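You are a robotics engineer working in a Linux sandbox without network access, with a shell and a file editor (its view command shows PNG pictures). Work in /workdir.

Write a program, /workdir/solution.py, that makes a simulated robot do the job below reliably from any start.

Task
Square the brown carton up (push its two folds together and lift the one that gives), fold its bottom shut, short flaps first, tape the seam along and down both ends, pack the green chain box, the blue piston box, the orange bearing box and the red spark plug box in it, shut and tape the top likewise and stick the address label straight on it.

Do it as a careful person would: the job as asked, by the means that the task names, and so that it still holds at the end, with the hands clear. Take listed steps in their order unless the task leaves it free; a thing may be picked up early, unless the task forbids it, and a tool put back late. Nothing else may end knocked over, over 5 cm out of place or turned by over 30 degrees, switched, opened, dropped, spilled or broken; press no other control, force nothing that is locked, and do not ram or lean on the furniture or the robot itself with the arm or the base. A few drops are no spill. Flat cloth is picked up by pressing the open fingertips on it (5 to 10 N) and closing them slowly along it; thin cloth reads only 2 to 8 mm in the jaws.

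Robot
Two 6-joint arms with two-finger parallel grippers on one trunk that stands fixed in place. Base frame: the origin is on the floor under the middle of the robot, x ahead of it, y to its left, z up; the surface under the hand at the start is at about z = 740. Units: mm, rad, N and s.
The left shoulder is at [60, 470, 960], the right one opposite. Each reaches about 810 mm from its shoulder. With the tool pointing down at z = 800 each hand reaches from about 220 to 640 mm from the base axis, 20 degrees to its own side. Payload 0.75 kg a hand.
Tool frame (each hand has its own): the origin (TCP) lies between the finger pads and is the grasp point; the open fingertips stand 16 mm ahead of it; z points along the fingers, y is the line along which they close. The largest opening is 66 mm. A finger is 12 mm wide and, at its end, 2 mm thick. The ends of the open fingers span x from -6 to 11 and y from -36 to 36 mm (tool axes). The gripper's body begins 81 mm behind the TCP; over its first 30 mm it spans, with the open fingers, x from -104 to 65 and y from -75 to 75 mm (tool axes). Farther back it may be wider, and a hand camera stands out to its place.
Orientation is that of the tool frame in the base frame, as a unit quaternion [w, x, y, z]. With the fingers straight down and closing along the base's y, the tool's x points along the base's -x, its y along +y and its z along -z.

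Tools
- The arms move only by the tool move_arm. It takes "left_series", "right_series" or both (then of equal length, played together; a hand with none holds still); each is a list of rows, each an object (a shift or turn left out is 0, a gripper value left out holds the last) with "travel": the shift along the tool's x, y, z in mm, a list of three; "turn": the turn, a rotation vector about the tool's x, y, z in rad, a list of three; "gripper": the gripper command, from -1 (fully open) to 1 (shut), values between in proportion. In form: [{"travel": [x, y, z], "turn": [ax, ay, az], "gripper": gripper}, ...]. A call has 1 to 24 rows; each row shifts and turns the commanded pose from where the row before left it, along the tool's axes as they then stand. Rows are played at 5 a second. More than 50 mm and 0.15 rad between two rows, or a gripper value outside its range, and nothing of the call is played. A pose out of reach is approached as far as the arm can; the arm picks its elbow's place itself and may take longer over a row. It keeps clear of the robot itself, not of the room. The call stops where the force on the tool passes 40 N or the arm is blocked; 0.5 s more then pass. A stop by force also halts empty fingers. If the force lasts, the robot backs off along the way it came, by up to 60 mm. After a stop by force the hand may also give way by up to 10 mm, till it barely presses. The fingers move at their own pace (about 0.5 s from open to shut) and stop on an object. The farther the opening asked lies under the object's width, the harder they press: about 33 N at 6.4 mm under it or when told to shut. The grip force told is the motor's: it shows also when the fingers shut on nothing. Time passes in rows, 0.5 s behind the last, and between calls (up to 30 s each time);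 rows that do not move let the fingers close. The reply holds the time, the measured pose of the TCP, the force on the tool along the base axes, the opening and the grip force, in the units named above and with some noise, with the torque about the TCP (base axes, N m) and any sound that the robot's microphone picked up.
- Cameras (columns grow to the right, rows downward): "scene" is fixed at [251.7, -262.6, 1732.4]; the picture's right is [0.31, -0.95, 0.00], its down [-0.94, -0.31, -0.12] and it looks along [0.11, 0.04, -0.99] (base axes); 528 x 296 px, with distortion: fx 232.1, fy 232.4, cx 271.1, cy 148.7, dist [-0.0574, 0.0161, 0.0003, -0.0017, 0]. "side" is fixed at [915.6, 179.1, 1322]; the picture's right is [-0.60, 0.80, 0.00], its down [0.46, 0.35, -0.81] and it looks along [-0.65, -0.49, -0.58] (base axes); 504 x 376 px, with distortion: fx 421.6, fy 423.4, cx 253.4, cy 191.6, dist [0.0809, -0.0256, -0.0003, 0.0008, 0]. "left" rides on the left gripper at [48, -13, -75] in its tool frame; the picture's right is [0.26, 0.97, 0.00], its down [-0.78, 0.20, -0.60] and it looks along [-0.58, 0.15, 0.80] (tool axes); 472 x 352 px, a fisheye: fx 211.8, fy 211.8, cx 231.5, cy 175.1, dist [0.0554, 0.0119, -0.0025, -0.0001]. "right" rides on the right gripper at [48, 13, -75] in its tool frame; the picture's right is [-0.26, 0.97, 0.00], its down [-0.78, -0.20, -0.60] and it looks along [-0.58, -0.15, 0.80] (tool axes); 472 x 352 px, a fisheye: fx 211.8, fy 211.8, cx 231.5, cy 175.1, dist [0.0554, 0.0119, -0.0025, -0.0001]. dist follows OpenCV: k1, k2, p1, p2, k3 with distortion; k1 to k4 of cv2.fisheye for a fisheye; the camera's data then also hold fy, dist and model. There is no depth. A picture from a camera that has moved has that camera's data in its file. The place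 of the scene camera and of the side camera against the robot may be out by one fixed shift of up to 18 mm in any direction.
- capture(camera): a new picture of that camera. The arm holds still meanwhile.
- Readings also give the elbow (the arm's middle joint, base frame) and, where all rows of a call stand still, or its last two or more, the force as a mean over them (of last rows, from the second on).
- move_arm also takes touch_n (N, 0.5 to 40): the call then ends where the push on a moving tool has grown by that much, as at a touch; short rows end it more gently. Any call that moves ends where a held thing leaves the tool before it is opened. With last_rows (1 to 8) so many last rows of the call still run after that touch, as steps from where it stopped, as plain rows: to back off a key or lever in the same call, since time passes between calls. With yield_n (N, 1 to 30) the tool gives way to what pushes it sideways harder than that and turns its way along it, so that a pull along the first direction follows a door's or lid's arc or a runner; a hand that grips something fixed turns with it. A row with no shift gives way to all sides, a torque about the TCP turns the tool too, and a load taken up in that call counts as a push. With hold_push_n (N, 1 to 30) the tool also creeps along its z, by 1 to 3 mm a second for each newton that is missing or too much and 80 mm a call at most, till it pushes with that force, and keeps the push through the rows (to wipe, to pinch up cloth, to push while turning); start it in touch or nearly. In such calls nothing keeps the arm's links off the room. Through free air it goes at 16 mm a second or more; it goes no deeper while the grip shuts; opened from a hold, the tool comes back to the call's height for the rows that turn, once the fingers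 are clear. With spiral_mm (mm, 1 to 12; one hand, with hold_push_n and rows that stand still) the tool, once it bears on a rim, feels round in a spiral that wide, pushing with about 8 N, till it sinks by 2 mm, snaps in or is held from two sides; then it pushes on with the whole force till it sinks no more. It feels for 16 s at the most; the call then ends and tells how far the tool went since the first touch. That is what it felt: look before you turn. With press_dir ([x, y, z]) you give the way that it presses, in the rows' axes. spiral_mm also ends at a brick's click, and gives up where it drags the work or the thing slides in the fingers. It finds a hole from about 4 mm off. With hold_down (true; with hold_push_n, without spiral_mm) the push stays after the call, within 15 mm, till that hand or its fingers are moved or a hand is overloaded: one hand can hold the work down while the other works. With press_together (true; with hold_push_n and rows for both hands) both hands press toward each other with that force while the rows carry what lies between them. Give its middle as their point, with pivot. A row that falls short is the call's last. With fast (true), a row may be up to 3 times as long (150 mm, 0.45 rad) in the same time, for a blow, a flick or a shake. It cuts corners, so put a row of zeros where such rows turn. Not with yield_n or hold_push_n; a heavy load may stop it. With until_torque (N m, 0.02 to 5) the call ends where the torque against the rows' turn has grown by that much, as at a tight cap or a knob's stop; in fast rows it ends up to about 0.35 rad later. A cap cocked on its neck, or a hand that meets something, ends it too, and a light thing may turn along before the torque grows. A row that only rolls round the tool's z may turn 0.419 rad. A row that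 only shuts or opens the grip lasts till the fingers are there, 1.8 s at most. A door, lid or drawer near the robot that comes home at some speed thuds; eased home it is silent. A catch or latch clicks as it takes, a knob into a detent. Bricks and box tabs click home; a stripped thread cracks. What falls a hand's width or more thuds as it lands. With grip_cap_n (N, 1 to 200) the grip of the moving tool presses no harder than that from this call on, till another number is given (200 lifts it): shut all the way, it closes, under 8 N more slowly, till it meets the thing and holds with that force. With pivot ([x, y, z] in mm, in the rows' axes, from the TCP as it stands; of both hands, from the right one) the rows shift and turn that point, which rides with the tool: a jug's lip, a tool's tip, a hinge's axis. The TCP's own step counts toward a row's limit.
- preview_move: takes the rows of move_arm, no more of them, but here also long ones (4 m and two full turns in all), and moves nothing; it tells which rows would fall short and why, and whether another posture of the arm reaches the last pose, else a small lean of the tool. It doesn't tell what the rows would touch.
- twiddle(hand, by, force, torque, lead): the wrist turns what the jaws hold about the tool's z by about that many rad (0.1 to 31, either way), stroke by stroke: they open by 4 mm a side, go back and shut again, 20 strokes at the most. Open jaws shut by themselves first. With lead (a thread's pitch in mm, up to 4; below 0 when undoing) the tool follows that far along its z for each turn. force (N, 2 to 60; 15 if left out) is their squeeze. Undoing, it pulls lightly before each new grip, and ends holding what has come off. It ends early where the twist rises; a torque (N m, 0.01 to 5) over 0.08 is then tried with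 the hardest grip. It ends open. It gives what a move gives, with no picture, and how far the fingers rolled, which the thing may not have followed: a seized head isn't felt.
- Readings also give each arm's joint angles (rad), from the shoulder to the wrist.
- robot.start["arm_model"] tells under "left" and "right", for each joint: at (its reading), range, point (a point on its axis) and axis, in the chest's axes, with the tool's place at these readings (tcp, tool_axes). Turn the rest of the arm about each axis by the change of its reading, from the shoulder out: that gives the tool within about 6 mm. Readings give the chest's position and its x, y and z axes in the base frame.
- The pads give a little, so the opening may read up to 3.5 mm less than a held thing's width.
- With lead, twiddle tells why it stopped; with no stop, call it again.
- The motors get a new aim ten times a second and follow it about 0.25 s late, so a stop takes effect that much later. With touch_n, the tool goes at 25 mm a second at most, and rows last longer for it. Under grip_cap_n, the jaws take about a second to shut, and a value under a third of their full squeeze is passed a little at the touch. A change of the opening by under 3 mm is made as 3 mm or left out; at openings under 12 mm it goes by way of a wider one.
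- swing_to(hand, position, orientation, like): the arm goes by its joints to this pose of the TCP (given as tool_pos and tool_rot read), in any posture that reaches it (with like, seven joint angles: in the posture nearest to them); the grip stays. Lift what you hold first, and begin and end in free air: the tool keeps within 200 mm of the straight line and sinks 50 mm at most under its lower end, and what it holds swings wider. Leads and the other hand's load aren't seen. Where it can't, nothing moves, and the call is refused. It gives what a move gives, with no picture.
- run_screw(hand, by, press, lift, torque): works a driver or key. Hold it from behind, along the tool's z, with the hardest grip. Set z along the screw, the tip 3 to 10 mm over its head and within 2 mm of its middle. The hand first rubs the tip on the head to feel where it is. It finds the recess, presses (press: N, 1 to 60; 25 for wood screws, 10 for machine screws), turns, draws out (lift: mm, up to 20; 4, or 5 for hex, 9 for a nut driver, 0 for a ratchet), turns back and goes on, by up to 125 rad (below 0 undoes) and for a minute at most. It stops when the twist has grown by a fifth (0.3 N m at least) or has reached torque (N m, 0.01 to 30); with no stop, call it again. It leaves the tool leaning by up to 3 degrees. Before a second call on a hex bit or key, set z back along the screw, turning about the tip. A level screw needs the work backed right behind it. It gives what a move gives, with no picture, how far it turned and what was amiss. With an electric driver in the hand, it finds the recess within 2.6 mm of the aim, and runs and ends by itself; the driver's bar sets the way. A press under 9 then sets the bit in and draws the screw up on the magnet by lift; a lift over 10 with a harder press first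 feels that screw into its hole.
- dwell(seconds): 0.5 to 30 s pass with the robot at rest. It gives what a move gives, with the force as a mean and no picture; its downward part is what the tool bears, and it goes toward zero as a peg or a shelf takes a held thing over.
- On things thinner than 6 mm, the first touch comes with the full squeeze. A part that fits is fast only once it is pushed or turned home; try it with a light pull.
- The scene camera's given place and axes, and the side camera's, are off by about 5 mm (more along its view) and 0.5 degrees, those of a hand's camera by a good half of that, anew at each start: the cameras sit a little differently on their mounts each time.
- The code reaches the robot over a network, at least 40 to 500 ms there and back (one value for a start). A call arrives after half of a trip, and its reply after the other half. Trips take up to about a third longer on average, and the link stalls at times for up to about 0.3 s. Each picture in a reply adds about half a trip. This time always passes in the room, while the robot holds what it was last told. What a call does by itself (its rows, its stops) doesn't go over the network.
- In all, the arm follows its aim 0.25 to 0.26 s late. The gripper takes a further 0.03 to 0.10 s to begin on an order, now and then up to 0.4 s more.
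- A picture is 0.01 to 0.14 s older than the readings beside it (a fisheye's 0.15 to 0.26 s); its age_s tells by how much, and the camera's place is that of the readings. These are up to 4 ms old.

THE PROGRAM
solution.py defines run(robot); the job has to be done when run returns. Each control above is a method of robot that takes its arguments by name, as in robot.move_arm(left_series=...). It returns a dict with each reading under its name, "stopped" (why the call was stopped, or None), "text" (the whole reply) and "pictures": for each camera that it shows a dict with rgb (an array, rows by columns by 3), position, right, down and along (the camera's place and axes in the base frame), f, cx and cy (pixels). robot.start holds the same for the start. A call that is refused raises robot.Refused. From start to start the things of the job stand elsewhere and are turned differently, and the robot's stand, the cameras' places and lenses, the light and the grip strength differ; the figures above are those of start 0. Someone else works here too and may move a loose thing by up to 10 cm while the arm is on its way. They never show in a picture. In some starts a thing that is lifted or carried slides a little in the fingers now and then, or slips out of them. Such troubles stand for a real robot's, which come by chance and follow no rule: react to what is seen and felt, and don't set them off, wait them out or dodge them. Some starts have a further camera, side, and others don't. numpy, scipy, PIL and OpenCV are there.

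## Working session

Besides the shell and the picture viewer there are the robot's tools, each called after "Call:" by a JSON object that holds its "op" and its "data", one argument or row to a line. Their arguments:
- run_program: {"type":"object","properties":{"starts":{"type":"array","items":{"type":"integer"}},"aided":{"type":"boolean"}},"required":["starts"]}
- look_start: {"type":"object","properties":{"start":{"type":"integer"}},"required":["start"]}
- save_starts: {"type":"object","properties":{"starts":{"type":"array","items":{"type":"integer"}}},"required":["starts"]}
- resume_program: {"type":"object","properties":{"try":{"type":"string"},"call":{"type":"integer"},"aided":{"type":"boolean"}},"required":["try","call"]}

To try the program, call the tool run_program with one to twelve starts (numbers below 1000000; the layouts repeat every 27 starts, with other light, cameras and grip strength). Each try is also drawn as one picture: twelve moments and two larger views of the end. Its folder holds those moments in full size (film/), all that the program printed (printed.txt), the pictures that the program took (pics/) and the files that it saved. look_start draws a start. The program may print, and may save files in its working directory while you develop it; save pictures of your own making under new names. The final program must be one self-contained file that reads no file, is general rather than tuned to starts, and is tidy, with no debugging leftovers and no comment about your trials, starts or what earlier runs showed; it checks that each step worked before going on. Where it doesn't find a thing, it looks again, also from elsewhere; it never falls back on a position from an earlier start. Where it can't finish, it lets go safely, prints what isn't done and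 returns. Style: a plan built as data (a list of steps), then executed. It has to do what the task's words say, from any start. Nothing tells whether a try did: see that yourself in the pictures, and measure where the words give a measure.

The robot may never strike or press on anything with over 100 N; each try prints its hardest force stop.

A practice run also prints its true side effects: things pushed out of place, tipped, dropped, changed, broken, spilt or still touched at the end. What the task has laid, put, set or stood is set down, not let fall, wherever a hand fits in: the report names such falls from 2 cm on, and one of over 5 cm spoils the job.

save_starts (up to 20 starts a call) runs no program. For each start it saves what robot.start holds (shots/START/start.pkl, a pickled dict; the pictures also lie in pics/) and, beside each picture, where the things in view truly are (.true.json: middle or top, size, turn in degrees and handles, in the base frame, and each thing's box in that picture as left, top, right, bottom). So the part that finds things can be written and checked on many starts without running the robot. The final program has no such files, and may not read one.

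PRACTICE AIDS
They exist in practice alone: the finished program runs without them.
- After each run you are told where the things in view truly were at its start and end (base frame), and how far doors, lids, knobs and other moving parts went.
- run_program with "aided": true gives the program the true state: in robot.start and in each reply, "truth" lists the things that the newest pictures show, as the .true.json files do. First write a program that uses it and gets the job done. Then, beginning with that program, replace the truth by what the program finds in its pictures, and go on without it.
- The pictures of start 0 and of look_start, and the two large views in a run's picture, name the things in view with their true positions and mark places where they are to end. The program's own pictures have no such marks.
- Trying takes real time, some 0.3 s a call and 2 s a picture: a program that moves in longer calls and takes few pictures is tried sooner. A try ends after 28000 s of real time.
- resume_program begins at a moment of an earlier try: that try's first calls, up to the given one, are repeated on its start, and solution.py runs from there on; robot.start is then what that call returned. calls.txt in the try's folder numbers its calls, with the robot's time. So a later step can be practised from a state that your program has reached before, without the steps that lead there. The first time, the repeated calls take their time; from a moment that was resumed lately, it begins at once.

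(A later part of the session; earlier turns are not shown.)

Call:
{"op": "run_program", "data": {
  "starts": [54,55,57,60,63,67,70,74],
  "aided": true
}}

```text
start 54: the program ran to its end; ended at 362 s after 150 calls; force stops 0; side effects: none; picture: runs/068_start54/film.png
truly, at the start (base frame, mm): green chain box middle [245.0, -29.0, 751.0], turned -61.0 degrees; brown carton inside top [237.0, -288.0, 813.0], turned -72.0 degrees; blue piston box middle [466.0, -80.0, 761.0], turned 96.0 degrees; orange bearing box middle [401.0, -2.0, 750.0], turned -92.0 degrees; red spark plug box middle [345.0, 84.0, 752.0], turned 143.0 degrees; address label middle [507.0, 70.0, 815.0], turned -85.0 degrees; brown carton back wall middle [323.0, -407.0, 751.0], turned to 178.0 degrees (shut 90.0, open 0.0); brown carton back top flap middle [405.0, -381.0, 751.0], turned to 0.0 degrees (shut 90.0, open 0.0); brown carton left wall middle [270.0, -246.0, 748.0], turned to 2.0 degrees (shut 90.0, open 0.0); brown carton front top flap middle [362.0, -248.0, 742.0], turned to 0.0 degrees (shut 90.0, open 0.0); brown carton left top flap middle [349.0, -220.0, 748.0], turned to 0.0 degrees (shut 90.0, open 0.0); brown carton back bottom flap middle [240.0, -434.0, 751.0], turned to 0.0 degrees (shut 90.0, open 0.0); brown carton front bottom flap middle [197.0, -301.0, 742.0], turned to 0.0 degrees (shut 90.0, open 0.0); brown carton left bottom flap middle [192.0, -271.0, 748.0], turned to 0.0 degrees (shut 90.0, open 0.0); white linen tray middle [335.0, 360.0, 760.0], turned -90.0 degrees; orange sock tray middle [590.0, 410.0, 760.0], turned -90.0 degrees
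truly, at the end (base frame, mm): brown carton middle [292.0, -157.0, 861.0], turned 5.0 degrees; green chain box middle [251.0, 39.0, 751.0], turned -41.0 degrees; brown carton inside top [286.0, -85.0, 906.0], turned 5.0 degrees; blue piston box middle [528.0, -34.0, 761.0], turned 125.0 degrees; orange bearing box middle [409.0, 24.0, 750.0], turned -141.0 degrees; red spark plug box middle [345.0, 84.0, 752.0], turned 143.0 degrees; address label middle [507.0, 70.0, 815.0], turned -85.0 degrees; brown carton front bottom flap middle [293.0, -176.0, 942.0], turned to -33.3 degrees (shut 90.0, open 0.0); brown carton left bottom flap middle [219.0, -98.0, 944.0], turned to 1.4 degrees (shut 90.0, open 0.0); brown carton right bottom flap middle [428.0, -87.0, 943.0], turned to -12.2 degrees (shut 90.0, open 0.0); white linen tray middle [335.0, 360.0, 760.0], turned -90.0 degrees; brown carton left wall middle [218.0, -98.0, 861.0], turned to 61.4 degrees (shut 90.0, open 0.0); brown carton front top flap middle [292.0, -157.0, 775.0], turned to 0.1 degrees (shut 90.0, open 0.0); brown carton right wall middle [421.0, -84.0, 861.0], turned to 61.4 degrees (shut 90.0, open 0.0); brown carton back bottom flap middle [346.0, -3.0, 940.0], turned to -39.3 degrees (shut 90.0, open 0.0); brown carton back wall middle [348.0, -25.0, 861.0], turned to 118.6 degrees (shut 90.0, open 0.0)
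truly, parts that move: brown carton back wall turns from 90 (shut) to 0 (open) degrees: 178 at the start, 45 to 178 on the way, 118.6 at the end; brown carton back top flap turns from 90 (shut) to 0 (open) degrees: 0 at the start, -0.3 to 3.5 on the way, 1.4 at the end; brown carton left wall turns from 90 (shut) to 0 (open) degrees: 2 at the start, 2 to 135 on the way, 61.4 at the end; brown carton front top flap turns from 90 (shut) to 0 (open) degrees: 0 at the start, 0 to 5.1 on the way, 0.1 at the end; brown carton left top flap turns from 90 (shut) to 0 (open) degrees: 0 at the start, -1.4 to 0 on the way, -1.3 at the end; brown carton back bottom flap turns from 90 (shut) to 0 (open) degrees: 0 at the start, -78.9 to 5 on the way, -39.3 at the end; brown carton front bottom flap turns from 90 (shut) to 0 (open) degrees: 0 at the start, -78.8 to 0.6 on the way, -33.3 at the end; brown carton left bottom flap turns from 90 (shut) to 0 (open) degrees: 0 at the start, -3.4 to 1.4 on the way, 1.4 at the end

start 55: the program ran to its end; ended at 255 s after 123 calls; force stops 0; side effects: none; picture: runs/068_start55/film.png
truly, at the start (base frame, mm): brown carton middle [442.0, -186.0, 742.0], turned -87.0 degrees; green chain box middle [339.0, -14.0, 751.0], turned -162.0 degrees; brown carton inside top [397.0, -188.0, 813.0], turned -87.0 degrees; blue piston box middle [274.0, 125.0, 761.0], turned 50.0 degrees; orange bearing box middle [533.0, -33.0, 750.0], turned 68.0 degrees; red spark plug box middle [384.0, 149.0, 752.0], turned 16.0 degrees; address label middle [504.0, 108.0, 815.0], turned -80.0 degrees; brown carton left bottom flap middle [358.0, -160.0, 748.0], turned to 0.0 degrees (shut 90.0, open 0.0); brown carton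 front bottom flap middle [355.0, -190.0, 742.0], turned to 0.0 degrees (shut 90.0, open 0.0); brown carton left wall middle [440.0, -155.0, 748.0], turned to 2.0 degrees (shut 90.0, open 0.0); brown carton back bottom flap middle [362.0, -330.0, 751.0], turned to 0.0 degrees (shut 90.0, open 0.0); brown carton back wall middle [449.0, -325.0, 751.0], turned to 178.0 degrees (shut 90.0, open 0.0); brown carton left top flap middle [523.0, -151.0, 748.0], turned to 0.0 degrees (shut 90.0, open 0.0); brown carton front top flap middle [528.0, -181.0, 742.0], turned to 0.0 degrees (shut 90.0, open 0.0); brown carton back top flap middle [535.0, -321.0, 751.0], turned to 0.0 degrees (shut 90.0, open 0.0); label feeder middle [529.0, 113.0, 777.0], turned -80.0 degrees
truly, at the end (base frame, mm): brown carton middle [406.0, -210.0, 861.0], turned -12.0 degrees; green chain box middle [277.0, 33.0, 751.0], turned -35.0 degrees; brown carton inside top [421.0, -139.0, 906.0], turned -12.0 degrees; blue piston box middle [274.0, 125.0, 761.0], turned 50.0 degrees; orange bearing box middle [548.0, -26.0, 750.0], turned 66.0 degrees; red spark plug box middle [384.0, 149.0, 752.0], turned 16.0 degrees; address label middle [504.0, 108.0, 815.0], turned -80.0 degrees; brown carton front bottom flap middle [401.0, -230.0, 941.0], turned to -35.3 degrees (shut 90.0, open 0.0); brown carton left bottom flap middle [340.0, -125.0, 944.0], turned to 2.7 degrees (shut 90.0, open 0.0); brown carton left wall middle [339.0, -124.0, 861.0], turned to 74.4 degrees (shut 90.0, open 0.0); brown carton right bottom flap middle [539.0, -168.0, 944.0], turned to -1.4 degrees (shut 90.0, open 0.0); white linen tray middle [335.0, 410.0, 760.0], turned -90.0 degrees; brown carton front top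 flap middle [406.0, -209.0, 775.0], turned to 1.7 degrees (shut 90.0, open 0.0); brown carton right wall middle [538.0, -167.0, 861.0], turned to 74.4 degrees (shut 90.0, open 0.0); brown carton back bottom flap middle [476.0, -60.0, 940.0], turned to -39.0 degrees (shut 90.0, open 0.0); brown carton left top flap middle [338.0, -124.0, 779.0], turned to -1.2 degrees (shut 90.0, open 0.0)
truly, parts that move: brown carton left bottom flap turns from 90 (shut) to 0 (open) degrees: 0 at the start, -3.8 to 2.7 on the way, 2.7 at the end; brown carton front bottom flap turns from 90 (shut) to 0 (open) degrees: 0 at the start, -73.3 to 2.3 on the way, -35.3 at the end; brown carton left wall turns from 90 (shut) to 0 (open) degrees: 2 at the start, 2 to 135 on the way, 74.4 at the end; brown carton back bottom flap turns from 90 (shut) to 0 (open) degrees: 0 at the start, -80.8 to 3.3 on the way, -39 at the end; brown carton back wall turns from 90 (shut) to 0 (open) degrees: 178 at the start, 45 to 178 on the way, 105.6 at the end; brown carton left top flap turns from 90 (shut) to 0 (open) degrees: 0 at the start, -1.4 to 0 on the way, -1.2 at the end; brown carton front top flap turns from 90 (shut) to 0 (open) degrees: 0 at the start, 0 to 1.9 on the way, 1.7 at the end; brown carton back top flap turns from 90 (shut) to 0 (open) degrees: 0 at the start, -0.7 to 3.3 on the way, -0.6 at the end

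start 57: the program ran to its end; ended at 260 s after 114 calls; force stops 0; side effects: carton left bottom is still touched; picture: runs/068_start57/film.png
truly, at the start (base frame, mm): brown carton middle [539.0, -138.0, 742.0], turned -88.0 degrees; green chain box middle [390.0, 91.0, 751.0], turned 84.0 degrees; brown carton inside top [494.0, -139.0, 813.0], turned -88.0 degrees; blue piston box middle [445.0, 259.0, 761.0], turned 11.0 degrees; orange bearing box middle [556.0, 40.0, 750.0], turned -14.0 degrees; red spark plug box middle [515.0, 151.0, 752.0], turned 22.0 degrees; address label middle [633.0, 219.0, 815.0], turned -64.0 degrees; brown carton left bottom flap middle [456.0, -110.0, 748.0], turned to 0.0 degrees (shut 90.0, open 0.0); brown carton front bottom flap middle [453.0, -141.0, 742.0], turned to 0.0 degrees (shut 90.0, open 0.0); brown carton back bottom flap middle [457.0, -281.0, 751.0], turned to 0.0 degrees (shut 90.0, open 0.0); brown carton left wall middle [538.0, -108.0, 748.0], turned to 2.0 degrees (shut 90.0, open 0.0); brown carton back wall middle [543.0, -278.0, 751.0], turned to 178.0 degrees (shut 90.0, open 0.0); brown carton left top flap middle [620.0, -106.0, 748.0], turned to 0.0 degrees (shut 90.0, open 0.0); brown carton front top flap middle [625.0, -136.0, 742.0], turned to 0.0 degrees (shut 90.0, open 0.0); label feeder middle [657.0, 230.0, 777.0], turned -64.0 degrees; brown carton back top flap middle [629.0, -275.0, 751.0], turned to 0.0 degrees (shut 90.0, open 0.0)
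truly, at the end (base frame, mm): brown carton middle [294.0, -70.0, 868.0], turned 29.0 degrees; green chain box middle [390.0, 92.0, 751.0], turned 84.0 degrees; brown carton inside top [279.0, -16.0, 804.0], turned 29.0 degrees; blue piston box middle [445.0, 259.0, 761.0], turned 11.0 degrees; orange bearing box middle [556.0, 40.0, 750.0], turned -14.0 degrees; red spark plug box middle [515.0, 151.0, 752.0], turned 22.0 degrees; address label middle [633.0, 219.0, 815.0], turned -64.0 degrees; brown carton front top flap middle [338.0, -143.0, 856.0], turned to -1.0 degrees (shut 90.0, open 0.0); brown carton left top flap middle [293.0, -154.0, 788.0], turned to -0.2 degrees (shut 90.0, open 0.0); brown carton right bottom flap middle [383.0, 83.0, 858.0], turned to -3.2 degrees (shut 90.0, open 0.0); brown carton left wall middle [251.0, -84.0, 800.0], turned to 51.0 degrees (shut 90.0, open 0.0); brown carton front bottom flap middle [250.0, -4.0, 896.0], turned to -28.6 degrees (shut 90.0, open 0.0); white linen tray middle [435.0, 510.0, 760.0], turned -90.0 degrees; red tape gun middle [504.0, -480.0, 769.0], turned 24.0 degrees; brown carton right top flap middle [466.0, -58.0, 834.0], turned to -0.9 degrees (shut 90.0, open 0.0); brown carton back bottom flap middle [342.0, 70.0, 769.0], turned to -33.9 degrees (shut 90.0, open 0.0)
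truly, parts that move: brown carton left bottom flap turns from 90 (shut) to 0 (open) degrees: 0 at the start, -2.1 to 3.7 on the way, 1.2 at the end; brown carton front bottom flap turns from 90 (shut) to 0 (open) degrees: 0 at the start, -78 to 1.4 on the way, -28.6 at the end; brown carton back bottom flap turns from 90 (shut) to 0 (open) degrees: 0 at the start, -84.7 to 5.8 on the way, -33.9 at the end; brown carton left wall turns from 90 (shut) to 0 (open) degrees: 2 at the start, 2 to 135 on the way, 51 at the end; brown carton back wall turns from 90 (shut) to 0 (open) degrees: 178 at the start, 45 to 178 on the way, 129 at the end; brown carton left top flap turns from 90 (shut) to 0 (open) degrees: 0 at the start, -1.3 to 0 on the way, -0.2 at the end; brown carton front top flap turns from 90 (shut) to 0 (open) degrees: 0 at the start, -1 to 3.5 on the way, -1 at the end; brown carton back top flap turns from 90 (shut) to 0 (open) degrees: 0 at the start, -1.4 to 4.7 on the way, 1.1 at the end

start 60: the program ran to its end; ended at 317 s after 147 calls; force stops 0; side effects: none; picture: runs/068_start60/film.png
truly, at the start (base frame, mm): brown carton middle [463.0, -228.0, 742.0], turned -101.0 degrees; green chain box middle [287.0, 0.0, 751.0], turned 91.0 degrees; brown carton inside top [419.0, -219.0, 813.0], turned -101.0 degrees; blue piston box middle [419.0, 93.0, 761.0], turned 97.0 degrees; orange bearing box middle [573.0, -6.0, 750.0], turned -157.0 degrees; red spark plug box middle [480.0, 19.0, 752.0], turned -170.0 degrees; address label middle [552.0, 175.0, 815.0], turned -90.0 degrees; brown carton left bottom flap middle [388.0, -182.0, 748.0], turned to 0.0 degrees (shut 90.0, open 0.0); brown carton front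 bottom flap middle [378.0, -211.0, 742.0], turned to 0.0 degrees (shut 90.0, open 0.0); brown carton back bottom flap middle [351.0, -348.0, 751.0], turned to 0.0 degrees (shut 90.0, open 0.0); brown carton left wall middle [468.0, -198.0, 748.0], turned to 2.0 degrees (shut 90.0, open 0.0); brown carton back wall middle [435.0, -365.0, 751.0], turned to 178.0 degrees (shut 90.0, open 0.0); brown carton right bottom flap middle [349.0, -379.0, 744.0], turned to -0.0 degrees (shut 90.0, open 0.0); label feeder middle [578.0, 175.0, 777.0], turned -90.0 degrees; brown carton left top flap middle [549.0, -214.0, 748.0], turned to 0.0 degrees (shut 90.0, open 0.0); brown carton front top flap middle [547.0, -244.0, 742.0], turned to 0.0 degrees (shut 90.0, open 0.0)
truly, at the end (base frame, mm): brown carton middle [322.0, -166.0, 861.0], turned 12.0 degrees; green chain box middle [266.0, 57.0, 751.0], turned 99.0 degrees; brown carton inside top [306.0, -96.0, 906.0], turned 12.0 degrees; blue piston box middle [419.0, 93.0, 761.0], turned 97.0 degrees; orange bearing box middle [573.0, -6.0, 750.0], turned -157.0 degrees; red spark plug box middle [479.0, 22.0, 752.0], turned -169.0 degrees; address label middle [552.0, 175.0, 815.0], turned -90.0 degrees; brown carton front bottom flap middle [326.0, -187.0, 941.0], turned to -35.9 degrees (shut 90.0, open 0.0); brown carton left bottom flap middle [238.0, -117.0, 944.0], turned to -1.3 degrees (shut 90.0, open 0.0); brown carton left wall middle [239.0, -117.0, 861.0], turned to 63.4 degrees (shut 90.0, open 0.0); brown carton right bottom flap middle [442.0, -77.0, 944.0], turned to -6.4 degrees (shut 90.0, open 0.0); white linen tray middle [385.0, 410.0, 760.0], turned -90.0 degrees; brown carton front top flap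 middle [322.0, -167.0, 775.0], turned to -0.8 degrees (shut 90.0, open 0.0); brown carton right wall middle [438.0, -76.0, 861.0], turned to 63.4 degrees (shut 90.0, open 0.0); brown carton back bottom flap middle [351.0, -5.0, 940.0], turned to -38.7 degrees (shut 90.0, open 0.0); brown carton left top flap middle [238.0, -117.0, 779.0], turned to -1.3 degrees (shut 90.0, open 0.0)
truly, parts that move: brown carton left bottom flap turns from 90 (shut) to 0 (open) degrees: 0 at the start, -6.2 to 2.5 on the way, -1.3 at the end; brown carton front bottom flap turns from 90 (shut) to 0 (open) degrees: 0 at the start, -74.5 to 1.4 on the way, -35.9 at the end; brown carton back bottom flap turns from 90 (shut) to 0 (open) degrees: 0 at the start, -82.5 to 4.4 on the way, -38.7 at the end; brown carton left wall turns from 90 (shut) to 0 (open) degrees: 2 at the start, 2 to 135 on the way, 63.4 at the end; brown carton back wall turns from 90 (shut) to 0 (open) degrees: 178 at the start, 45 to 178 on the way, 116.6 at the end; brown carton right bottom flap turns from 90 (shut) to 0 (open) degrees: -0 at the start, -26 to 1.9 on the way, -6.4 at the end; brown carton left top flap turns from 90 (shut) to 0 (open) degrees: 0 at the start, -1.4 to 0 on the way, -1.3 at the end; brown carton front top flap turns from 90 (shut) to 0 (open) degrees: 0 at the start, -0.8 to 7.7 on the way, -0.8 at the end

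start 63: the program ran to its end; ended at 312 s after 139 calls; force stops 0; side effects: none; picture: runs/068_start63/film.png
truly, at the start (base frame, mm): brown carton middle [315.0, -97.0, 742.0], turned -75.0 degrees; green chain box middle [273.0, 279.0, 751.0], turned -160.0 degrees; brown carton inside top [272.0, -108.0, 813.0], turned -75.0 degrees; blue piston box middle [323.0, 126.0, 761.0], turned -42.0 degrees; orange bearing box middle [402.0, 276.0, 750.0], turned 36.0 degrees; red spark plug box middle [497.0, 21.0, 752.0], turned 75.0 degrees; address label middle [506.0, 246.0, 815.0], turned -106.0 degrees; brown carton left wall middle [307.0, -67.0, 748.0], turned to 2.0 degrees (shut 90.0, open 0.0); brown carton left top flap middle [386.0, -46.0, 748.0], turned to 0.0 degrees (shut 90.0, open 0.0); brown carton front top flap middle [398.0, -74.0, 742.0], turned to 0.0 degrees (shut 90.0, open 0.0); brown carton left bottom flap middle [227.0, -89.0, 748.0], turned to 0.0 degrees (shut 90.0, open 0.0); brown carton front bottom flap middle [231.0, -119.0, 742.0], turned to 0.0 degrees (shut 90.0, open 0.0); brown carton back wall middle [351.0, -232.0, 751.0], turned to 178.0 degrees (shut 90.0, open 0.0); label feeder middle [531.0, 239.0, 777.0], turned -106.0 degrees; brown carton back top flap middle [435.0, -209.0, 751.0], turned to 0.0 degrees (shut 90.0, open 0.0); brown carton back bottom flap middle [268.0, -254.0, 751.0], turned to 0.0 degrees (shut 90.0, open 0.0)
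truly, at the end (base frame, mm): brown carton middle [409.0, -185.0, 861.0], turned -4.0 degrees; green chain box middle [273.0, 279.0, 751.0], turned -160.0 degrees; brown carton inside top [415.0, -113.0, 906.0], turned -4.0 degrees; blue piston box middle [319.0, 130.0, 761.0], turned -38.0 degrees; orange bearing box middle [402.0, 276.0, 750.0], turned 36.0 degrees; red spark plug box middle [444.0, 122.0, 752.0], turned 57.0 degrees; address label middle [506.0, 246.0, 815.0], turned -106.0 degrees; brown carton front bottom flap middle [407.0, -206.0, 941.0], turned to -36.9 degrees (shut 90.0, open 0.0); brown carton left bottom flap middle [336.0, -110.0, 944.0], turned to 3.1 degrees (shut 90.0, open 0.0); brown carton left wall middle [334.0, -109.0, 861.0], turned to 72.4 degrees (shut 90.0, open 0.0); brown carton right bottom flap middle [538.0, -126.0, 944.0], turned to -1.3 degrees (shut 90.0, open 0.0); brown carton front top flap middle [409.0, -184.0, 775.0], turned to 1.5 degrees (shut 90.0, open 0.0); red tape gun middle [425.0, -444.0, 769.0], turned 11.0 degrees; brown carton left top flap middle [333.0, -109.0, 779.0], turned to -1.3 degrees (shut 90.0, open 0.0); white linen tray middle [335.0, 510.0, 760.0], turned -90.0 degrees; brown carton back bottom flap middle [463.0, -30.0, 941.0], turned to -36.9 degrees (shut 90.0, open 0.0)
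truly, parts that move: brown carton left wall turns from 90 (shut) to 0 (open) degrees: 2 at the start, 2 to 135 on the way, 72.4 at the end; brown carton left top flap turns from 90 (shut) to 0 (open) degrees: 0 at the start, -1.3 to 0 on the way, -1.3 at the end; brown carton front top flap turns from 90 (shut) to 0 (open) degrees: 0 at the start, 0 to 2.7 on the way, 1.5 at the end; brown carton left bottom flap turns from 90 (shut) to 0 (open) degrees: 0 at the start, -4.1 to 3.1 on the way, 3.1 at the end; brown carton front bottom flap turns from 90 (shut) to 0 (open) degrees: 0 at the start, -76 to 3 on the way, -36.9 at the end; brown carton back wall turns from 90 (shut) to 0 (open) degrees: 178 at the start, 45 to 178 on the way, 107.6 at the end; brown carton back top flap turns from 90 (shut) to 0 (open) degrees: 0 at the start, 0 to 2.4 on the way, 0.1 at the end; brown carton back bottom flap turns from 90 (shut) to 0 (open) degrees: 0 at the start, -76.5 to 3.3 on the way, -36.9 at the end

start 67: the program ran to its end; ended at 595 s after 240 calls; force stops 1, the hardest at 40 N; side effects: none; picture: runs/068_start67/film.png
truly, at the start (base frame, mm): brown carton middle [347.0, -207.0, 742.0], turned -85.0 degrees; green chain box middle [271.0, 79.0, 751.0], turned -117.0 degrees; brown carton inside top [303.0, -210.0, 813.0], turned -85.0 degrees; blue piston box middle [479.0, -33.0, 761.0], turned -19.0 degrees; orange bearing box middle [372.0, 72.0, 750.0], turned 60.0 degrees; red spark plug box middle [246.0, -31.0, 752.0], turned -23.0 degrees; address label middle [551.0, 91.0, 815.0], turned -65.0 degrees; brown carton back wall middle [359.0, -346.0, 751.0], turned to 178.0 degrees (shut 90.0, open 0.0); brown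 carton back top flap middle [445.0, -339.0, 751.0], turned to 0.0 degrees (shut 90.0, open 0.0); brown carton back bottom flap middle [273.0, -353.0, 751.0], turned to 0.0 degrees (shut 90.0, open 0.0); label feeder middle [575.0, 102.0, 777.0], turned -65.0 degrees; brown carton front top flap middle [433.0, -199.0, 742.0], turned to 0.0 degrees (shut 90.0, open 0.0); brown carton left wall middle [345.0, -177.0, 748.0], turned to 2.0 degrees (shut 90.0, open 0.0); red tape gun middle [454.0, -592.0, 769.0], turned 12.0 degrees; brown carton left top flap middle [427.0, -170.0, 748.0], turned to 0.0 degrees (shut 90.0, open 0.0); brown carton front bottom flap middle [261.0, -214.0, 742.0], turned to 0.0 degrees (shut 90.0, open 0.0)
truly, at the end (base frame, mm): brown carton middle [320.0, -321.0, 792.0], turned 150.0 degrees; green chain box middle [271.0, 79.0, 751.0], turned -117.0 degrees; brown carton inside top [356.0, -259.0, 748.0], turned 150.0 degrees; blue piston box middle [459.0, 57.0, 761.0], turned 7.0 degrees; orange bearing box middle [361.0, 78.0, 750.0], turned 68.0 degrees; red spark plug box middle [245.0, -30.0, 752.0], turned -23.0 degrees; address label middle [551.0, 91.0, 815.0], turned -65.0 degrees; brown carton front top flap middle [309.0, -340.0, 871.0], turned to -37.6 degrees (shut 90.0, open 0.0); brown carton left top flap middle [441.0, -308.0, 875.0], turned to 1.2 degrees (shut 90.0, open 0.0); brown carton right top flap middle [264.0, -206.0, 875.0], turned to -1.2 degrees (shut 90.0, open 0.0); brown carton back top flap middle [398.0, -174.0, 871.0], turned to -39.6 degrees (shut 90.0, open 0.0); brown carton left wall middle [441.0, -309.0, 792.0], turned to 87.2 degrees (shut 90.0, open 0.0); brown carton right wall middle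 [265.0, -206.0, 792.0], turned to 87.2 degrees (shut 90.0, open 0.0); brown carton back wall middle [386.0, -194.0, 792.0], turned to 92.8 degrees (shut 90.0, open 0.0); brown carton front bottom flap middle [338.0, -290.0, 742.0], turned to 90.2 degrees (shut 90.0, open 0.0); white linen tray middle [335.0, 410.0, 760.0], turned -90.0 degrees
truly, parts that move: brown carton back wall turns from 90 (shut) to 0 (open) degrees: 178 at the start, 45 to 178 on the way, 92.8 at the end; brown carton back top flap turns from 90 (shut) to 0 (open) degrees: 0 at the start, -79.5 to 2.2 on the way, -39.6 at the end; brown carton back bottom flap turns from 90 (shut) to 0 (open) degrees: 0 at the start, -78.9 to 90.4 on the way, 90.1 at the end; brown carton front top flap turns from 90 (shut) to 0 (open) degrees: 0 at the start, -76.3 to 3.5 on the way, -37.6 at the end; brown carton left wall turns from 90 (shut) to 0 (open) degrees: 2 at the start, 2 to 135 on the way, 87.2 at the end; brown carton left top flap turns from 90 (shut) to 0 (open) degrees: 0 at the start, -1.4 to 1.4 on the way, 1.2 at the end; brown carton front bottom flap turns from 90 (shut) to 0 (open) degrees: 0 at the start, -74.3 to 90.3 on the way, 90.2 at the end; brown carton left bottom flap turns from 90 (shut) to 0 (open) degrees: 0 at the start, -2.3 to 153.3 on the way, 89.9 at the end

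start 70: the program ran to its end; ended at 285 s after 128 calls; force stops 0; side effects: none; picture: runs/068_start70/film.png
truly, at the start (base frame, mm): brown carton middle [318.0, -179.0, 742.0], turned -86.0 degrees; green chain box middle [281.0, 119.0, 751.0], turned -61.0 degrees; brown carton inside top [274.0, -182.0, 813.0], turned -86.0 degrees; blue piston box middle [428.0, 38.0, 761.0], turned 37.0 degrees; orange bearing box middle [525.0, -60.0, 750.0], turned 25.0 degrees; red spark plug box middle [384.0, 124.0, 752.0], turned 167.0 degrees; address label middle [518.0, 182.0, 815.0], turned -89.0 degrees; brown carton front top flap middle [404.0, -173.0, 742.0], turned to 0.0 degrees (shut 90.0, open 0.0); brown carton back top flap middle [414.0, -313.0, 751.0], turned to 0.0 degrees (shut 90.0, open 0.0); brown carton left top flap middle [398.0, -143.0, 748.0], turned to 0.0 degrees (shut 90.0, open 0.0); brown carton back wall middle [328.0, -319.0, 751.0], turned to 178.0 degrees (shut 90.0, open 0.0); brown carton left wall middle [316.0, -149.0, 748.0], turned to 2.0 degrees (shut 90.0, open 0.0); brown carton left bottom flap middle [234.0, -155.0, 748.0], turned to 0.0 degrees (shut 90.0, open 0.0); brown carton front bottom flap middle [232.0, -185.0, 742.0], turned to 0.0 degrees (shut 90.0, open 0.0); brown carton back bottom flap middle [242.0, -325.0, 751.0], turned to 0.0 degrees (shut 90.0, open 0.0); red tape gun middle [411.0, -496.0, 769.0], turned 24.0 degrees
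truly, at the end (base frame, mm): brown carton middle [384.0, -195.0, 861.0], turned 32.0 degrees; green chain box middle [281.0, 119.0, 751.0], turned -61.0 degrees; brown carton inside top [346.0, -134.0, 906.0], turned 32.0 degrees; blue piston box middle [407.0, 175.0, 761.0], turned 141.0 degrees; orange bearing box middle [504.0, 21.0, 750.0], turned 50.0 degrees; red spark plug box middle [384.0, 124.0, 752.0], turned 167.0 degrees; address label middle [518.0, 182.0, 815.0], turned -89.0 degrees; brown carton front bottom flap middle [394.0, -210.0, 943.0], turned to -29.7 degrees (shut 90.0, open 0.0); brown carton left bottom flap middle [302.0, -176.0, 943.0], turned to 10.1 degrees (shut 90.0, open 0.0); brown carton left wall middle [296.0, -177.0, 861.0], turned to 58.5 degrees (shut 90.0, open 0.0); brown carton left top flap middle [295.0, -177.0, 779.0], turned to -1.2 degrees (shut 90.0, open 0.0); brown carton front top flap middle [384.0, -195.0, 775.0], turned to -0.3 degrees (shut 90.0, open 0.0); brown carton back bottom flap middle [369.0, -33.0, 940.0], turned to -37.4 degrees (shut 90.0, open 0.0); brown carton right bottom flap middle [473.0, -70.0, 944.0], turned to -7.7 degrees (shut 90.0, open 0.0); white linen tray middle [335.0, 460.0, 760.0], turned -90.0 degrees; brown carton back wall middle [380.0, -52.0, 861.0], turned to 121.5 degrees (shut 90.0, open 0.0)
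truly, parts that move: brown carton front top flap turns from 90 (shut) to 0 (open) degrees: 0 at the start, -0.3 to 1.9 on the way, -0.3 at the end; brown carton back top flap turns from 90 (shut) to 0 (open) degrees: 0 at the start, -0.8 to 7.6 on the way, -0.1 at the end; brown carton left top flap turns from 90 (shut) to 0 (open) degrees: 0 at the start, -1.4 to 0 on the way, -1.2 at the end; brown carton back wall turns from 90 (shut) to 0 (open) degrees: 178 at the start, 45 to 178 on the way, 121.5 at the end; brown carton left wall turns from 90 (shut) to 0 (open) degrees: 2 at the start, 2 to 135 on the way, 58.5 at the end; brown carton left bottom flap turns from 90 (shut) to 0 (open) degrees: 0 at the start, -0.1 to 27.5 on the way, 10.1 at the end; brown carton front bottom flap turns from 90 (shut) to 0 (open) degrees: 0 at the start, -76.7 to 1.7 on the way, -29.7 at the end; brown carton back bottom flap turns from 90 (shut) to 0 (open) degrees: 0 at the start, -77.7 to 2.8 on the way, -37.4 at the end

start 74: the program ran to its end; ended at 287 s after 132 calls; force stops 0; side effects: none; picture: runs/068_start74/film.png
truly, at the start (base frame, mm): brown carton middle [525.0, -177.0, 742.0], turned -94.0 degrees; green chain box middle [430.0, 156.0, 751.0], turned 2.0 degrees; brown carton inside top [480.0, -174.0, 813.0], turned -94.0 degrees; blue piston box middle [492.0, 70.0, 761.0], turned 114.0 degrees; orange bearing box middle [518.0, 161.0, 750.0], turned 171.0 degrees; red spark plug box middle [372.0, 45.0, 752.0], turned 121.0 degrees; address label middle [654.0, 87.0, 815.0], turned -63.0 degrees; brown carton back bottom flap middle [429.0, -311.0, 751.0], turned to 0.0 degrees (shut 90.0, open 0.0); brown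 carton front bottom flap middle [438.0, -171.0, 742.0], turned to 0.0 degrees (shut 90.0, open 0.0); brown carton back wall middle [515.0, -316.0, 751.0], turned to 178.0 degrees (shut 90.0, open 0.0); brown carton left bottom flap middle [444.0, -141.0, 748.0], turned to 0.0 degrees (shut 90.0, open 0.0); brown carton left wall middle [527.0, -147.0, 748.0], turned to 2.0 degrees (shut 90.0, open 0.0); brown carton back top flap middle [602.0, -322.0, 751.0], turned to 0.0 degrees (shut 90.0, open 0.0); brown carton front top flap middle [611.0, -182.0, 742.0], turned to 0.0 degrees (shut 90.0, open 0.0); brown carton left top flap middle [609.0, -152.0, 748.0], turned to 0.0 degrees (shut 90.0, open 0.0); red tape gun middle [546.0, -576.0, 769.0], turned 14.0 degrees
truly, at the end (base frame, mm): brown carton middle [456.0, -221.0, 861.0], turned 10.0 degrees; green chain box middle [430.0, 156.0, 751.0], turned 2.0 degrees; brown carton inside top [444.0, -150.0, 906.0], turned 10.0 degrees; blue piston box middle [492.0, 70.0, 761.0], turned 114.0 degrees; orange bearing box middle [518.0, 161.0, 750.0], turned 171.0 degrees; red spark plug box middle [366.0, 96.0, 752.0], turned 159.0 degrees; address label middle [654.0, 87.0, 815.0], turned -63.0 degrees; brown carton front bottom flap middle [459.0, -238.0, 944.0], turned to -28.2 degrees (shut 90.0, open 0.0); brown carton left bottom flap middle [385.0, -172.0, 944.0], turned to -0.6 degrees (shut 90.0, open 0.0); brown carton left wall middle [385.0, -173.0, 861.0], turned to 54.9 degrees (shut 90.0, open 0.0); brown carton left top flap middle [385.0, -172.0, 779.0], turned to -1.0 degrees (shut 90.0, open 0.0); brown carton front top flap middle [456.0, -221.0, 775.0], turned to 0.8 degrees (shut 90.0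, open 0.0); brown carton back bottom flap middle [510.0, -67.0, 939.0], turned to -40.7 degrees (shut 90.0, open 0.0); brown carton right bottom flap middle [589.0, -141.0, 944.0], turned to -6.2 degrees (shut 90.0, open 0.0); white linen tray middle [485.0, 410.0, 760.0], turned -90.0 degrees; brown carton back wall middle [515.0, -90.0, 861.0], turned to 125.1 degrees (shut 90.0, open 0.0)
truly, parts that move: brown carton back bottom flap turns from 90 (shut) to 0 (open) degrees: 0 at the start, -84.7 to 5.7 on the way, -40.7 at the end; brown carton front bottom flap turns from 90 (shut) to 0 (open) degrees: 0 at the start, -75.9 to 0.7 on the way, -28.2 at the end; brown carton back wall turns from 90 (shut) to 0 (open) degrees: 178 at the start, 45 to 178 on the way, 125.1 at the end; brown carton left bottom flap turns from 90 (shut) to 0 (open) degrees: 0 at the start, -2 to 4.5 on the way, -0.6 at the end; brown carton left wall turns from 90 (shut) to 0 (open) degrees: 2 at the start, 2 to 135 on the way, 54.9 at the end; brown carton back top flap turns from 90 (shut) to 0 (open) degrees: 0 at the start, -0.8 to 4.8 on the way, 1.1 at the end; brown carton front top flap turns from 90 (shut) to 0 (open) degrees: 0 at the start, 0 to 4.8 on the way, 0.8 at the end; brown carton left top flap turns from 90 (shut) to 0 (open) degrees: 0 at the start, -1.4 to 0 on the way, -1 at the end
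```

```bash
cd /workdir; dev/sum 068 | cut -c1-200; for s in 55 67; do sed -n '/== bend/,/== fold the bottom long/p' runs/068_start$s/log.txt | grep -v "resume\|T#" | cut -c1-170 | tail -22; done
```

```text
068_start54 (L0) end #150 362s fold the bottom short flaps (10 min) | k [0.133, 0.138, 0.153]
  #142 344s [fold the bottom short flap] !! ('the short flaps did not stay down') 
    recovered = any(all(attempt(bench, remedy) for remedy in RECOVERY) for _ in range(TRIES))
  #150 362s [fold the bottom short flap] TypeError: can't multiply sequence by non-int of type 'numpy.bool'
068_start55 (L1) end #123 255s fold the bottom short flaps (7 min) | k [0.153, 0.162, 0.174]
  #115 242s [fold the bottom short flap] !! ('the short flaps did not stay down') 
    recovered = any(all(attempt(bench, remedy) for remedy in RECOVERY) for _ in range(TRIES))
  #123 255s [fold the bottom short flap] TypeError: can't multiply sequence by non-int of type 'numpy.bool'
068_start57 (L3) end #114 260s fold the bottom short flaps (7 min) | k [0.042, 0.044, 0.062]
  #106 247s [fold the bottom short flap] !! ('the carton is not to be seen as it should be') 
    recovered = any(all(attempt(bench, remedy) for remedy in RECOVERY) for _ in range(TRIES))
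  #114 260s [fold the bottom short flap] TypeError: can't multiply sequence by non-int of type 'numpy.bool'
068_start60 (L6) end #147 317s fold the bottom short flaps (8 min) | k [0.127, 0.145, 0.171]
  #25 58s [clear a place to work (2 m] !! ('the hand did not get the green chain box') 
  #139 305s [fold the bottom short flap] !! ('the short flaps did not stay down') 
    recovered = any(all(attempt(bench, remedy) for remedy in RECOVERY) for _ in range(TRIES))
  #147 317s [fold the bottom short flap] TypeError: can't multiply sequence by non-int of type 'numpy.bool'
068_start63 (L9) end #139 312s fold the bottom short flaps (8 min) | k [0.14, 0.15, 0.167]
  #131 299s [fold the bottom short flap] !! ('the short flaps did not stay down') 
    recovered = any(all(attempt(bench, remedy) for remedy in RECOVERY) for _ in range(TRIES))
  #139 312s [fold the bottom short flap] TypeError: can't multiply sequence by non-int of type 'numpy.bool'
068_start67 (L13) end #240 595s pack the orange bearing box (16 min) | k [0.163, 0.171, 0.172]
   cover 0000015999999997 59999999999999999999999999998 9999999991000000
  #233 582s [pack the orange bearing bo] !! ('a move ended early (stopped in row 1 (left hand): the force on the tool passed its limit at 40 N (the readings are from after
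    recovered = any(all(attempt(bench, remedy) for remedy in RECOVERY) for _ in range(TRIES))
  #240 595s [pack the orange bearing bo] TypeError: can't multiply sequence by non-int of type 'numpy.bool'
068_start70 (L16) end #128 285s fold the bottom short flaps (8 min) | k [0.124, 0.163, 0.173]
  #120 273s [fold the bottom short flap] !! ('the short flaps did not stay down') 
    recovered = any(all(attempt(bench, remedy) for remedy in RECOVERY) for _ in range(TRIES))
  #128 285s [fold the bottom short flap] TypeError: can't multiply sequence by non-int of type 'numpy.bool'
068_start74 (L20) end #132 287s fold the bottom long flaps (8 min) | k [0.097, 0.108, 0.111]
  #124 274s [fold the bottom long flaps] !! ('the long flaps did not fold over') 
    recovered = any(all(attempt(bench, remedy) for remedy in RECOVERY) for _ in range(TRIES))
  #132 287s [fold the bottom long flaps] TypeError: can't multiply sequence by non-int of type 'numpy.bool'
#112 236s L [ 363  -43 1088] e[-1 -1 -7] w65.6 f5 R [ 308 -181 1084] e[-1 -1  2] w66.0 f8
   locate [ 437. -139.] y168 shear 76 flaps [-40   0 -34   2] k0.184 3.3s err [-3.  7.] 0.2 sh2 fl[-2 -2  2  3]
#115 242s L [ 365    4 1130] e[ 0 -2 -2] w65.6 f16 R [ 321 -217 1149] e[-3  0  0] w66.0 f6
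   locate [ 436. -138.] y169 shear 76 flaps [-38   2 -34  -2] k0.184 3.4s err [-4.  9.] 0.5 sh2 fl[ 1 -1  2  0]
!! TROUBLE Trouble('the short flaps did not stay down') ['fold_short_flaps:require(min(bench.carton.short) > 76, "the short f']
Could not fold the bottom short flaps: the short flaps did not stay down.
#120 247s L [ 366    3 1129] e[ 1  0 -2] w65.6 f11 R [ 321 -218 1151] e[-1 -1  2] w66.0 f9
#121 248s L [ 366    3 1129] e[ 1  0 -2] w65.6 f9 R [ 320 -217 1151] e[-1  0  2] w66.0 f9
#122 253s L [ 327  318 1027] e[0 0 0] w65.6 f10 R [ 318 -328 1025] e[-2  2  1] w66.0 f3
#123 255s L [ 320  330 1024] e[0 0 0] w65.6 f9 R [ 318 -328 1025] e[-2  2  1] w66.0 f3
^^^^^^^^^^^^^^^^
  File "solution.py", line 2152, in <genexpr>
    recovered = any(all(attempt(bench, remedy) for remedy in RECOVERY) for _ in range(TRIES))
                        ~~~~~~~^^^^^^^^^^^^^^^
  File "solution.py", line 2136, in attempt
    step.action(bench, *step.arguments)
    ~~~~~~~~~~~^^^^^^^^^^^^^^^^^^^^^^^^
  File "solution.py", line 2082, in refind_carton
    bench.locate(carton, *[carton.folded(long=48)] * (min(carton.long) > 80))
                          ~~~~~~~~~~~~~~~~~~~~~~~~~^~~~~~~~~~~~~~~~~~~~~~~~~
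TypeError: can't multiply sequence by non-int of type 'numpy.bool'

#89 218s R [ 331 -149  950] e[1 1 3] w40.0 f5
#90 220s R [ 330 -150  948] e[0 1 1] w2.3 f3
#91 223s R [ 348 -170  949] e[2 0 2] w2.3 f4
#92 225s R [ 348 -170  948] e[1 1 1] w30.4 f4
#93 226s R [ 346 -170 1010] e[ 0  0 -2] w30.4 f5
#94 230s L [ 322  -27 1083] e[0 3 0] w66.0 f17 R [ 312 -162 1089] e[1 0 0] w66.0 f11
   locate [ 391. -114.] y149 shear 84 flaps [-4 -2  0  0] k0.186 1.1s err [1. 0.] -0.7 sh1 fl[-1 -1  0  0]
== spread the bottom long flaps (7 min)
#99 239s L [ 411  -92 1014] e[-3 -1  2] w0.0 f16 R [ 369 -136 1013] e[0 1 1] w0.0 f12
#100 243s L [455 -19 926] e[-5 -6  1] p[ 1  1 -7] w0.0 f14 R [ 324 -212  928] e[1 3 3] p[-1 -1 -7] w0.0 f9
#101 246s L [ 426  -73 1006] e[ 2  1 -6] w0.0 f11 R [ 359 -156 1012] e[ 1 -1  0] w0.0 f10
#102 249s L [ 341  -55 1089] e[ 0 -1 -6] w66.0 f7 R [ 329 -160 1095] e[1 0 0] w66.0 f4
   locate [ 390. -113.] y150 shear 84 flaps [-40  -2 -38   0] k0.226 1.6s err [2. 3.] -0.4 sh0 fl[-1 -1 -1  0]
== fold the bottom short flaps (7 min)
#107 260s L [ 302  -54 1034] e[-1 -1 -4] w0.0 f22 R [ 501 -180 1010] e[-1  3  2] w0.0 f12
#108 264s L [ 279  -44 1004] e[ 0  0 -4] w0.0 f10 R [ 502 -181 1010] e[0 2 2] w0.0 f10
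#109 269s L [326 -78 869] e[ 5 -2  2] p[-6  4 -3] w0.0 f27 R [ 462 -156  869] e[ 3 -4  2] p[ 6 -4 -3] w0.0 f14
#110 271s L [325 -74 867] e[11 -3  5] p[-7  5 -2] w0.0 f16 R [ 463 -152  869] e[-3  4  7] p[ 7 -5 -2] w0.0 f18
#111 275s L [ 335  -85 1006] e[ 2 -1 -5] w0.0 f12 R [ 447 -141 1009] e[ 0  2 -2] w0.0 f14
#112 277s L [ 364  -41 1091] e[-1 -2 -4] w66.0 f24 R [ 311 -178 1084] e[ 0 -1  1] w66.0 f10
   locate [ 388. -113.] y147 shear 88 flaps [-40  86 -36  98] k0.293 1.4s err [2. 2.] -0.2 sh1 fl[ 0 -8  0  3]
== fold the bottom long flaps (8 min)
```

```bash
cd /workdir; for s in 54 55 57 60 63 67 70 74; do echo "--$s"; sed -n '/== spread/,$p' runs/068_start$s/log.txt | grep -B3 -A4 -m1 "== fold the bottom short" | grep -v "T#" | sed -E 's/ w0.0//g; s/ +/ /g' | cut -c1-130; done
```

```text
--54
 locate [ 392. -115.] y150 shear 82 flaps [-44 -2 -40 -4] k0.222 1.5s err [ 1. -0.] 0.1 sh-1 fl[-4 -1 -2 -3]
 -> resume at 133
== fold the bottom short flaps (10 min)
#134 320s L [ 307 -53 1031] e[ 2 -1 -7] f18 R [ 504 -185 1010] e[ 0 -1 2] f11
#135 324s L [ 282 -46 1003] e[ 1 0 -5] f13 R [ 504 -185 1011] e[1 0 3] f9
#136 329s L [315 -77 857] e[ -7 1 -10] p[-6 4 -3] f8 R [ 476 -163 876] e[ 14 -12 9] p[ 6 -4 -3] f15
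#137 330s L [305 -73 850] e[-10 0 -12] p[-7 5 -2] f12 R [ 487 -173 869] e[ 18 -16 7] p[ 7 -5 -2] f13
--55
 locate [ 388. -117.] y151 shear 82 flaps [-44 -2 -35 0] k0.217 1.6s err [-2. 7.] 1.5 sh-1 fl[-4 -1 0 0]
 -> resume at 106
== fold the bottom short flaps (7 min)
#107 220s L [ 303 -56 1034] e[ 2 -1 -4] f16 R [ 498 -183 1008] e[-3 2 0] f12
#108 224s L [ 278 -49 1004] e[ 2 -1 -4] f16 R [ 499 -183 1009] e[-2 1 1] f9
#109 229s L [315 -87 877] e[-4 -6 9] p[-6 4 -3] f20 R [ 472 -169 866] e[ 13 -17 -1] p[ 6 -4 -3] f10
#110 230s L [306 -84 878] e[-6 -8 16] p[-7 5 -2] f21 R [ 479 -177 863] e[ 14 -19 1] p[ 7 -5 -2] f14
--57
 locate [ 390. -117.] y150 shear 82 flaps [-44 -2 -40 -1] k0.217 1.5s err [ 2. -1.] 0.3 sh-1 fl[-2 -1 -2 -1]
 -> resume at 94
== fold the bottom short flaps (7 min)
#95 218s L [ 306 -58 1034] e[ 3 -2 -3] f16 R [ 501 -186 1010] e[0 0 2] f9
#96 222s L [ 279 -50 1003] e[ 1 -2 -5] f17 R [ 502 -185 1011] e[0 0 3] f9
#97 227s L [314 -85 864] e[-6 -5 -3] p[-6 4 -3] f6 R [ 473 -165 880] e[ 13 -12 12] p[ 6 -4 -3] f17
#98 228s L [305 -79 859] e[-8 -4 -3] p[-7 5 -2] f16 R [ 487 -180 876] e[ 20 -22 14] p[ 7 -5 -2] f15
--60
 locate [ 393. -118.] y150 shear 82 flaps [-40 -2 -36 2] k0.224 2.2s err [-5. 1.] -0.3 sh-1 fl[ 0 -1 0 1]
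 -> resume at 130
== fold the bottom short flaps (8 min)
#131 281s L [ 296 -51 1022] e[-1 0 -5] f18 R [ 506 -186 1008] e[2 1 0] f12
#132 284s L [ 281 -47 1003] e[ 0 1 -5] f17 R [ 507 -187 1008] e[3 0 0] f10
#133 289s L [316 -81 863] e[-8 -1 -4] p[-6 4 -3] f19 R [ 476 -164 877] e[ 14 -10 9] p[ 6 -4 -3] f15
#134 290s L [306 -77 860] e[-10 -2 -2] p[-7 5 -2] f22 R [ 487 -173 872] e[ 17 -13 10] p[ 7 -5 -2] f15
--63
 locate [ 390. -113.] y153 shear 78 flaps [-35 -1 -36 -1] k0.167 2.1s err [ 6. -1.] 1.1 sh-5 fl[ 2 -1 0 -1]
 -> resume at 122
== fold the bottom short flaps (8 min)
#123 277s L [ 306 -57 1032] e[ 4 -2 -7] f20 R [ 504 -174 1009] e[0 3 1] f12
#124 281s L [ 281 -50 1004] e[ 4 -3 -4] f16 R [ 505 -174 1009] e[1 4 1] f11
#125 286s L [315 -88 873] e[-3 -7 6] p[-5 4 -3] f9 R [ 476 -160 866] e[ 13 -16 -2] p[ 5 -4 -3] f16
#126 287s L [307 -84 875] e[-5 -8 13] p[-7 6 -2] f15 R [ 483 -161 865] e[ 13 -12 3] p[ 7 -6 -2] f12
--67
 locate [ 390. -113.] y150 shear 84 flaps [-40 -2 -38 0] k0.226 1.6s err [2. 3.] -0.4 sh0 fl[-1 -1 -1 0]
 -> resume at 106
== fold the bottom short flaps (7 min)
#107 260s L [ 302 -54 1034] e[-1 -1 -4] f22 R [ 501 -180 1010] e[-1 3 2] f12
#108 264s L [ 279 -44 1004] e[ 0 0 -4] f10 R [ 502 -181 1010] e[0 2 2] f10
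#109 269s L [326 -78 869] e[ 5 -2 2] p[-6 4 -3] f27 R [ 462 -156 869] e[ 3 -4 2] p[ 6 -4 -3] f14
#110 271s L [325 -74 867] e[11 -3 5] p[-7 5 -2] f16 R [ 463 -152 869] e[-3 4 7] p[ 7 -5 -2] f18
--70
 locate [ 394. -116.] y150 shear 82 flaps [-38 -2 -38 -1] k0.202 1.7s err [ 5. -2.] -0.8 sh-0 fl[ 0 -1 -1 -1]
 -> resume at 114
== fold the bottom short flaps (8 min)
#115 257s L [ 300 -51 1025] e[ 2 -1 -2] f18 R [ 505 -183 1007] e[ 0 1 -1] f11
#116 260s L [ 285 -47 1004] e[ 3 0 -4] f16 R [ 506 -183 1008] e[0 1 0] f8
#117 266s L [339 -88 908] e[14 -8 40] p[-6 4 -3] f20 R [ 478 -160 878] e[14 -8 11] p[ 6 -4 -3] f14
#118 266s L [336 -84 907] e[18 -9 45] p[-7 5 -2] f30 R [ 493 -175 871] e[ 22 -18 9] p[ 7 -5 -2] f10
--74
 locate [ 428. -105.] y145 shear 82 flaps [-40 -2 -36 -1] k0.223 1.4s err [3. 1.] 0.3 sh0 fl[ 2 -1 0 -1]
 -> resume at 104
== fold the bottom short flaps (7 min)
#105 222s L [ 341 -35 1026] e[ 4 -1 -4] f17 R [ 534 -181 1010] e[1 1 2] f6
#106 225s L [ 325 -28 1006] e[ 3 -1 -2] f12 R [ 534 -181 1009] e[1 2 1] f5
#107 230s L [361 -67 875] e[-1 -4 7] p[-5 5 -3] f15 R [ 510 -161 880] e[ 16 -14 12] p[ 5 -5 -3] f15
#108 231s L [355 -62 875] e[ 0 -5 13] p[-6 6 -2] f16 R [ 524 -179 875] e[ 24 -26 13] p[ 6 -6 -2] f14
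```

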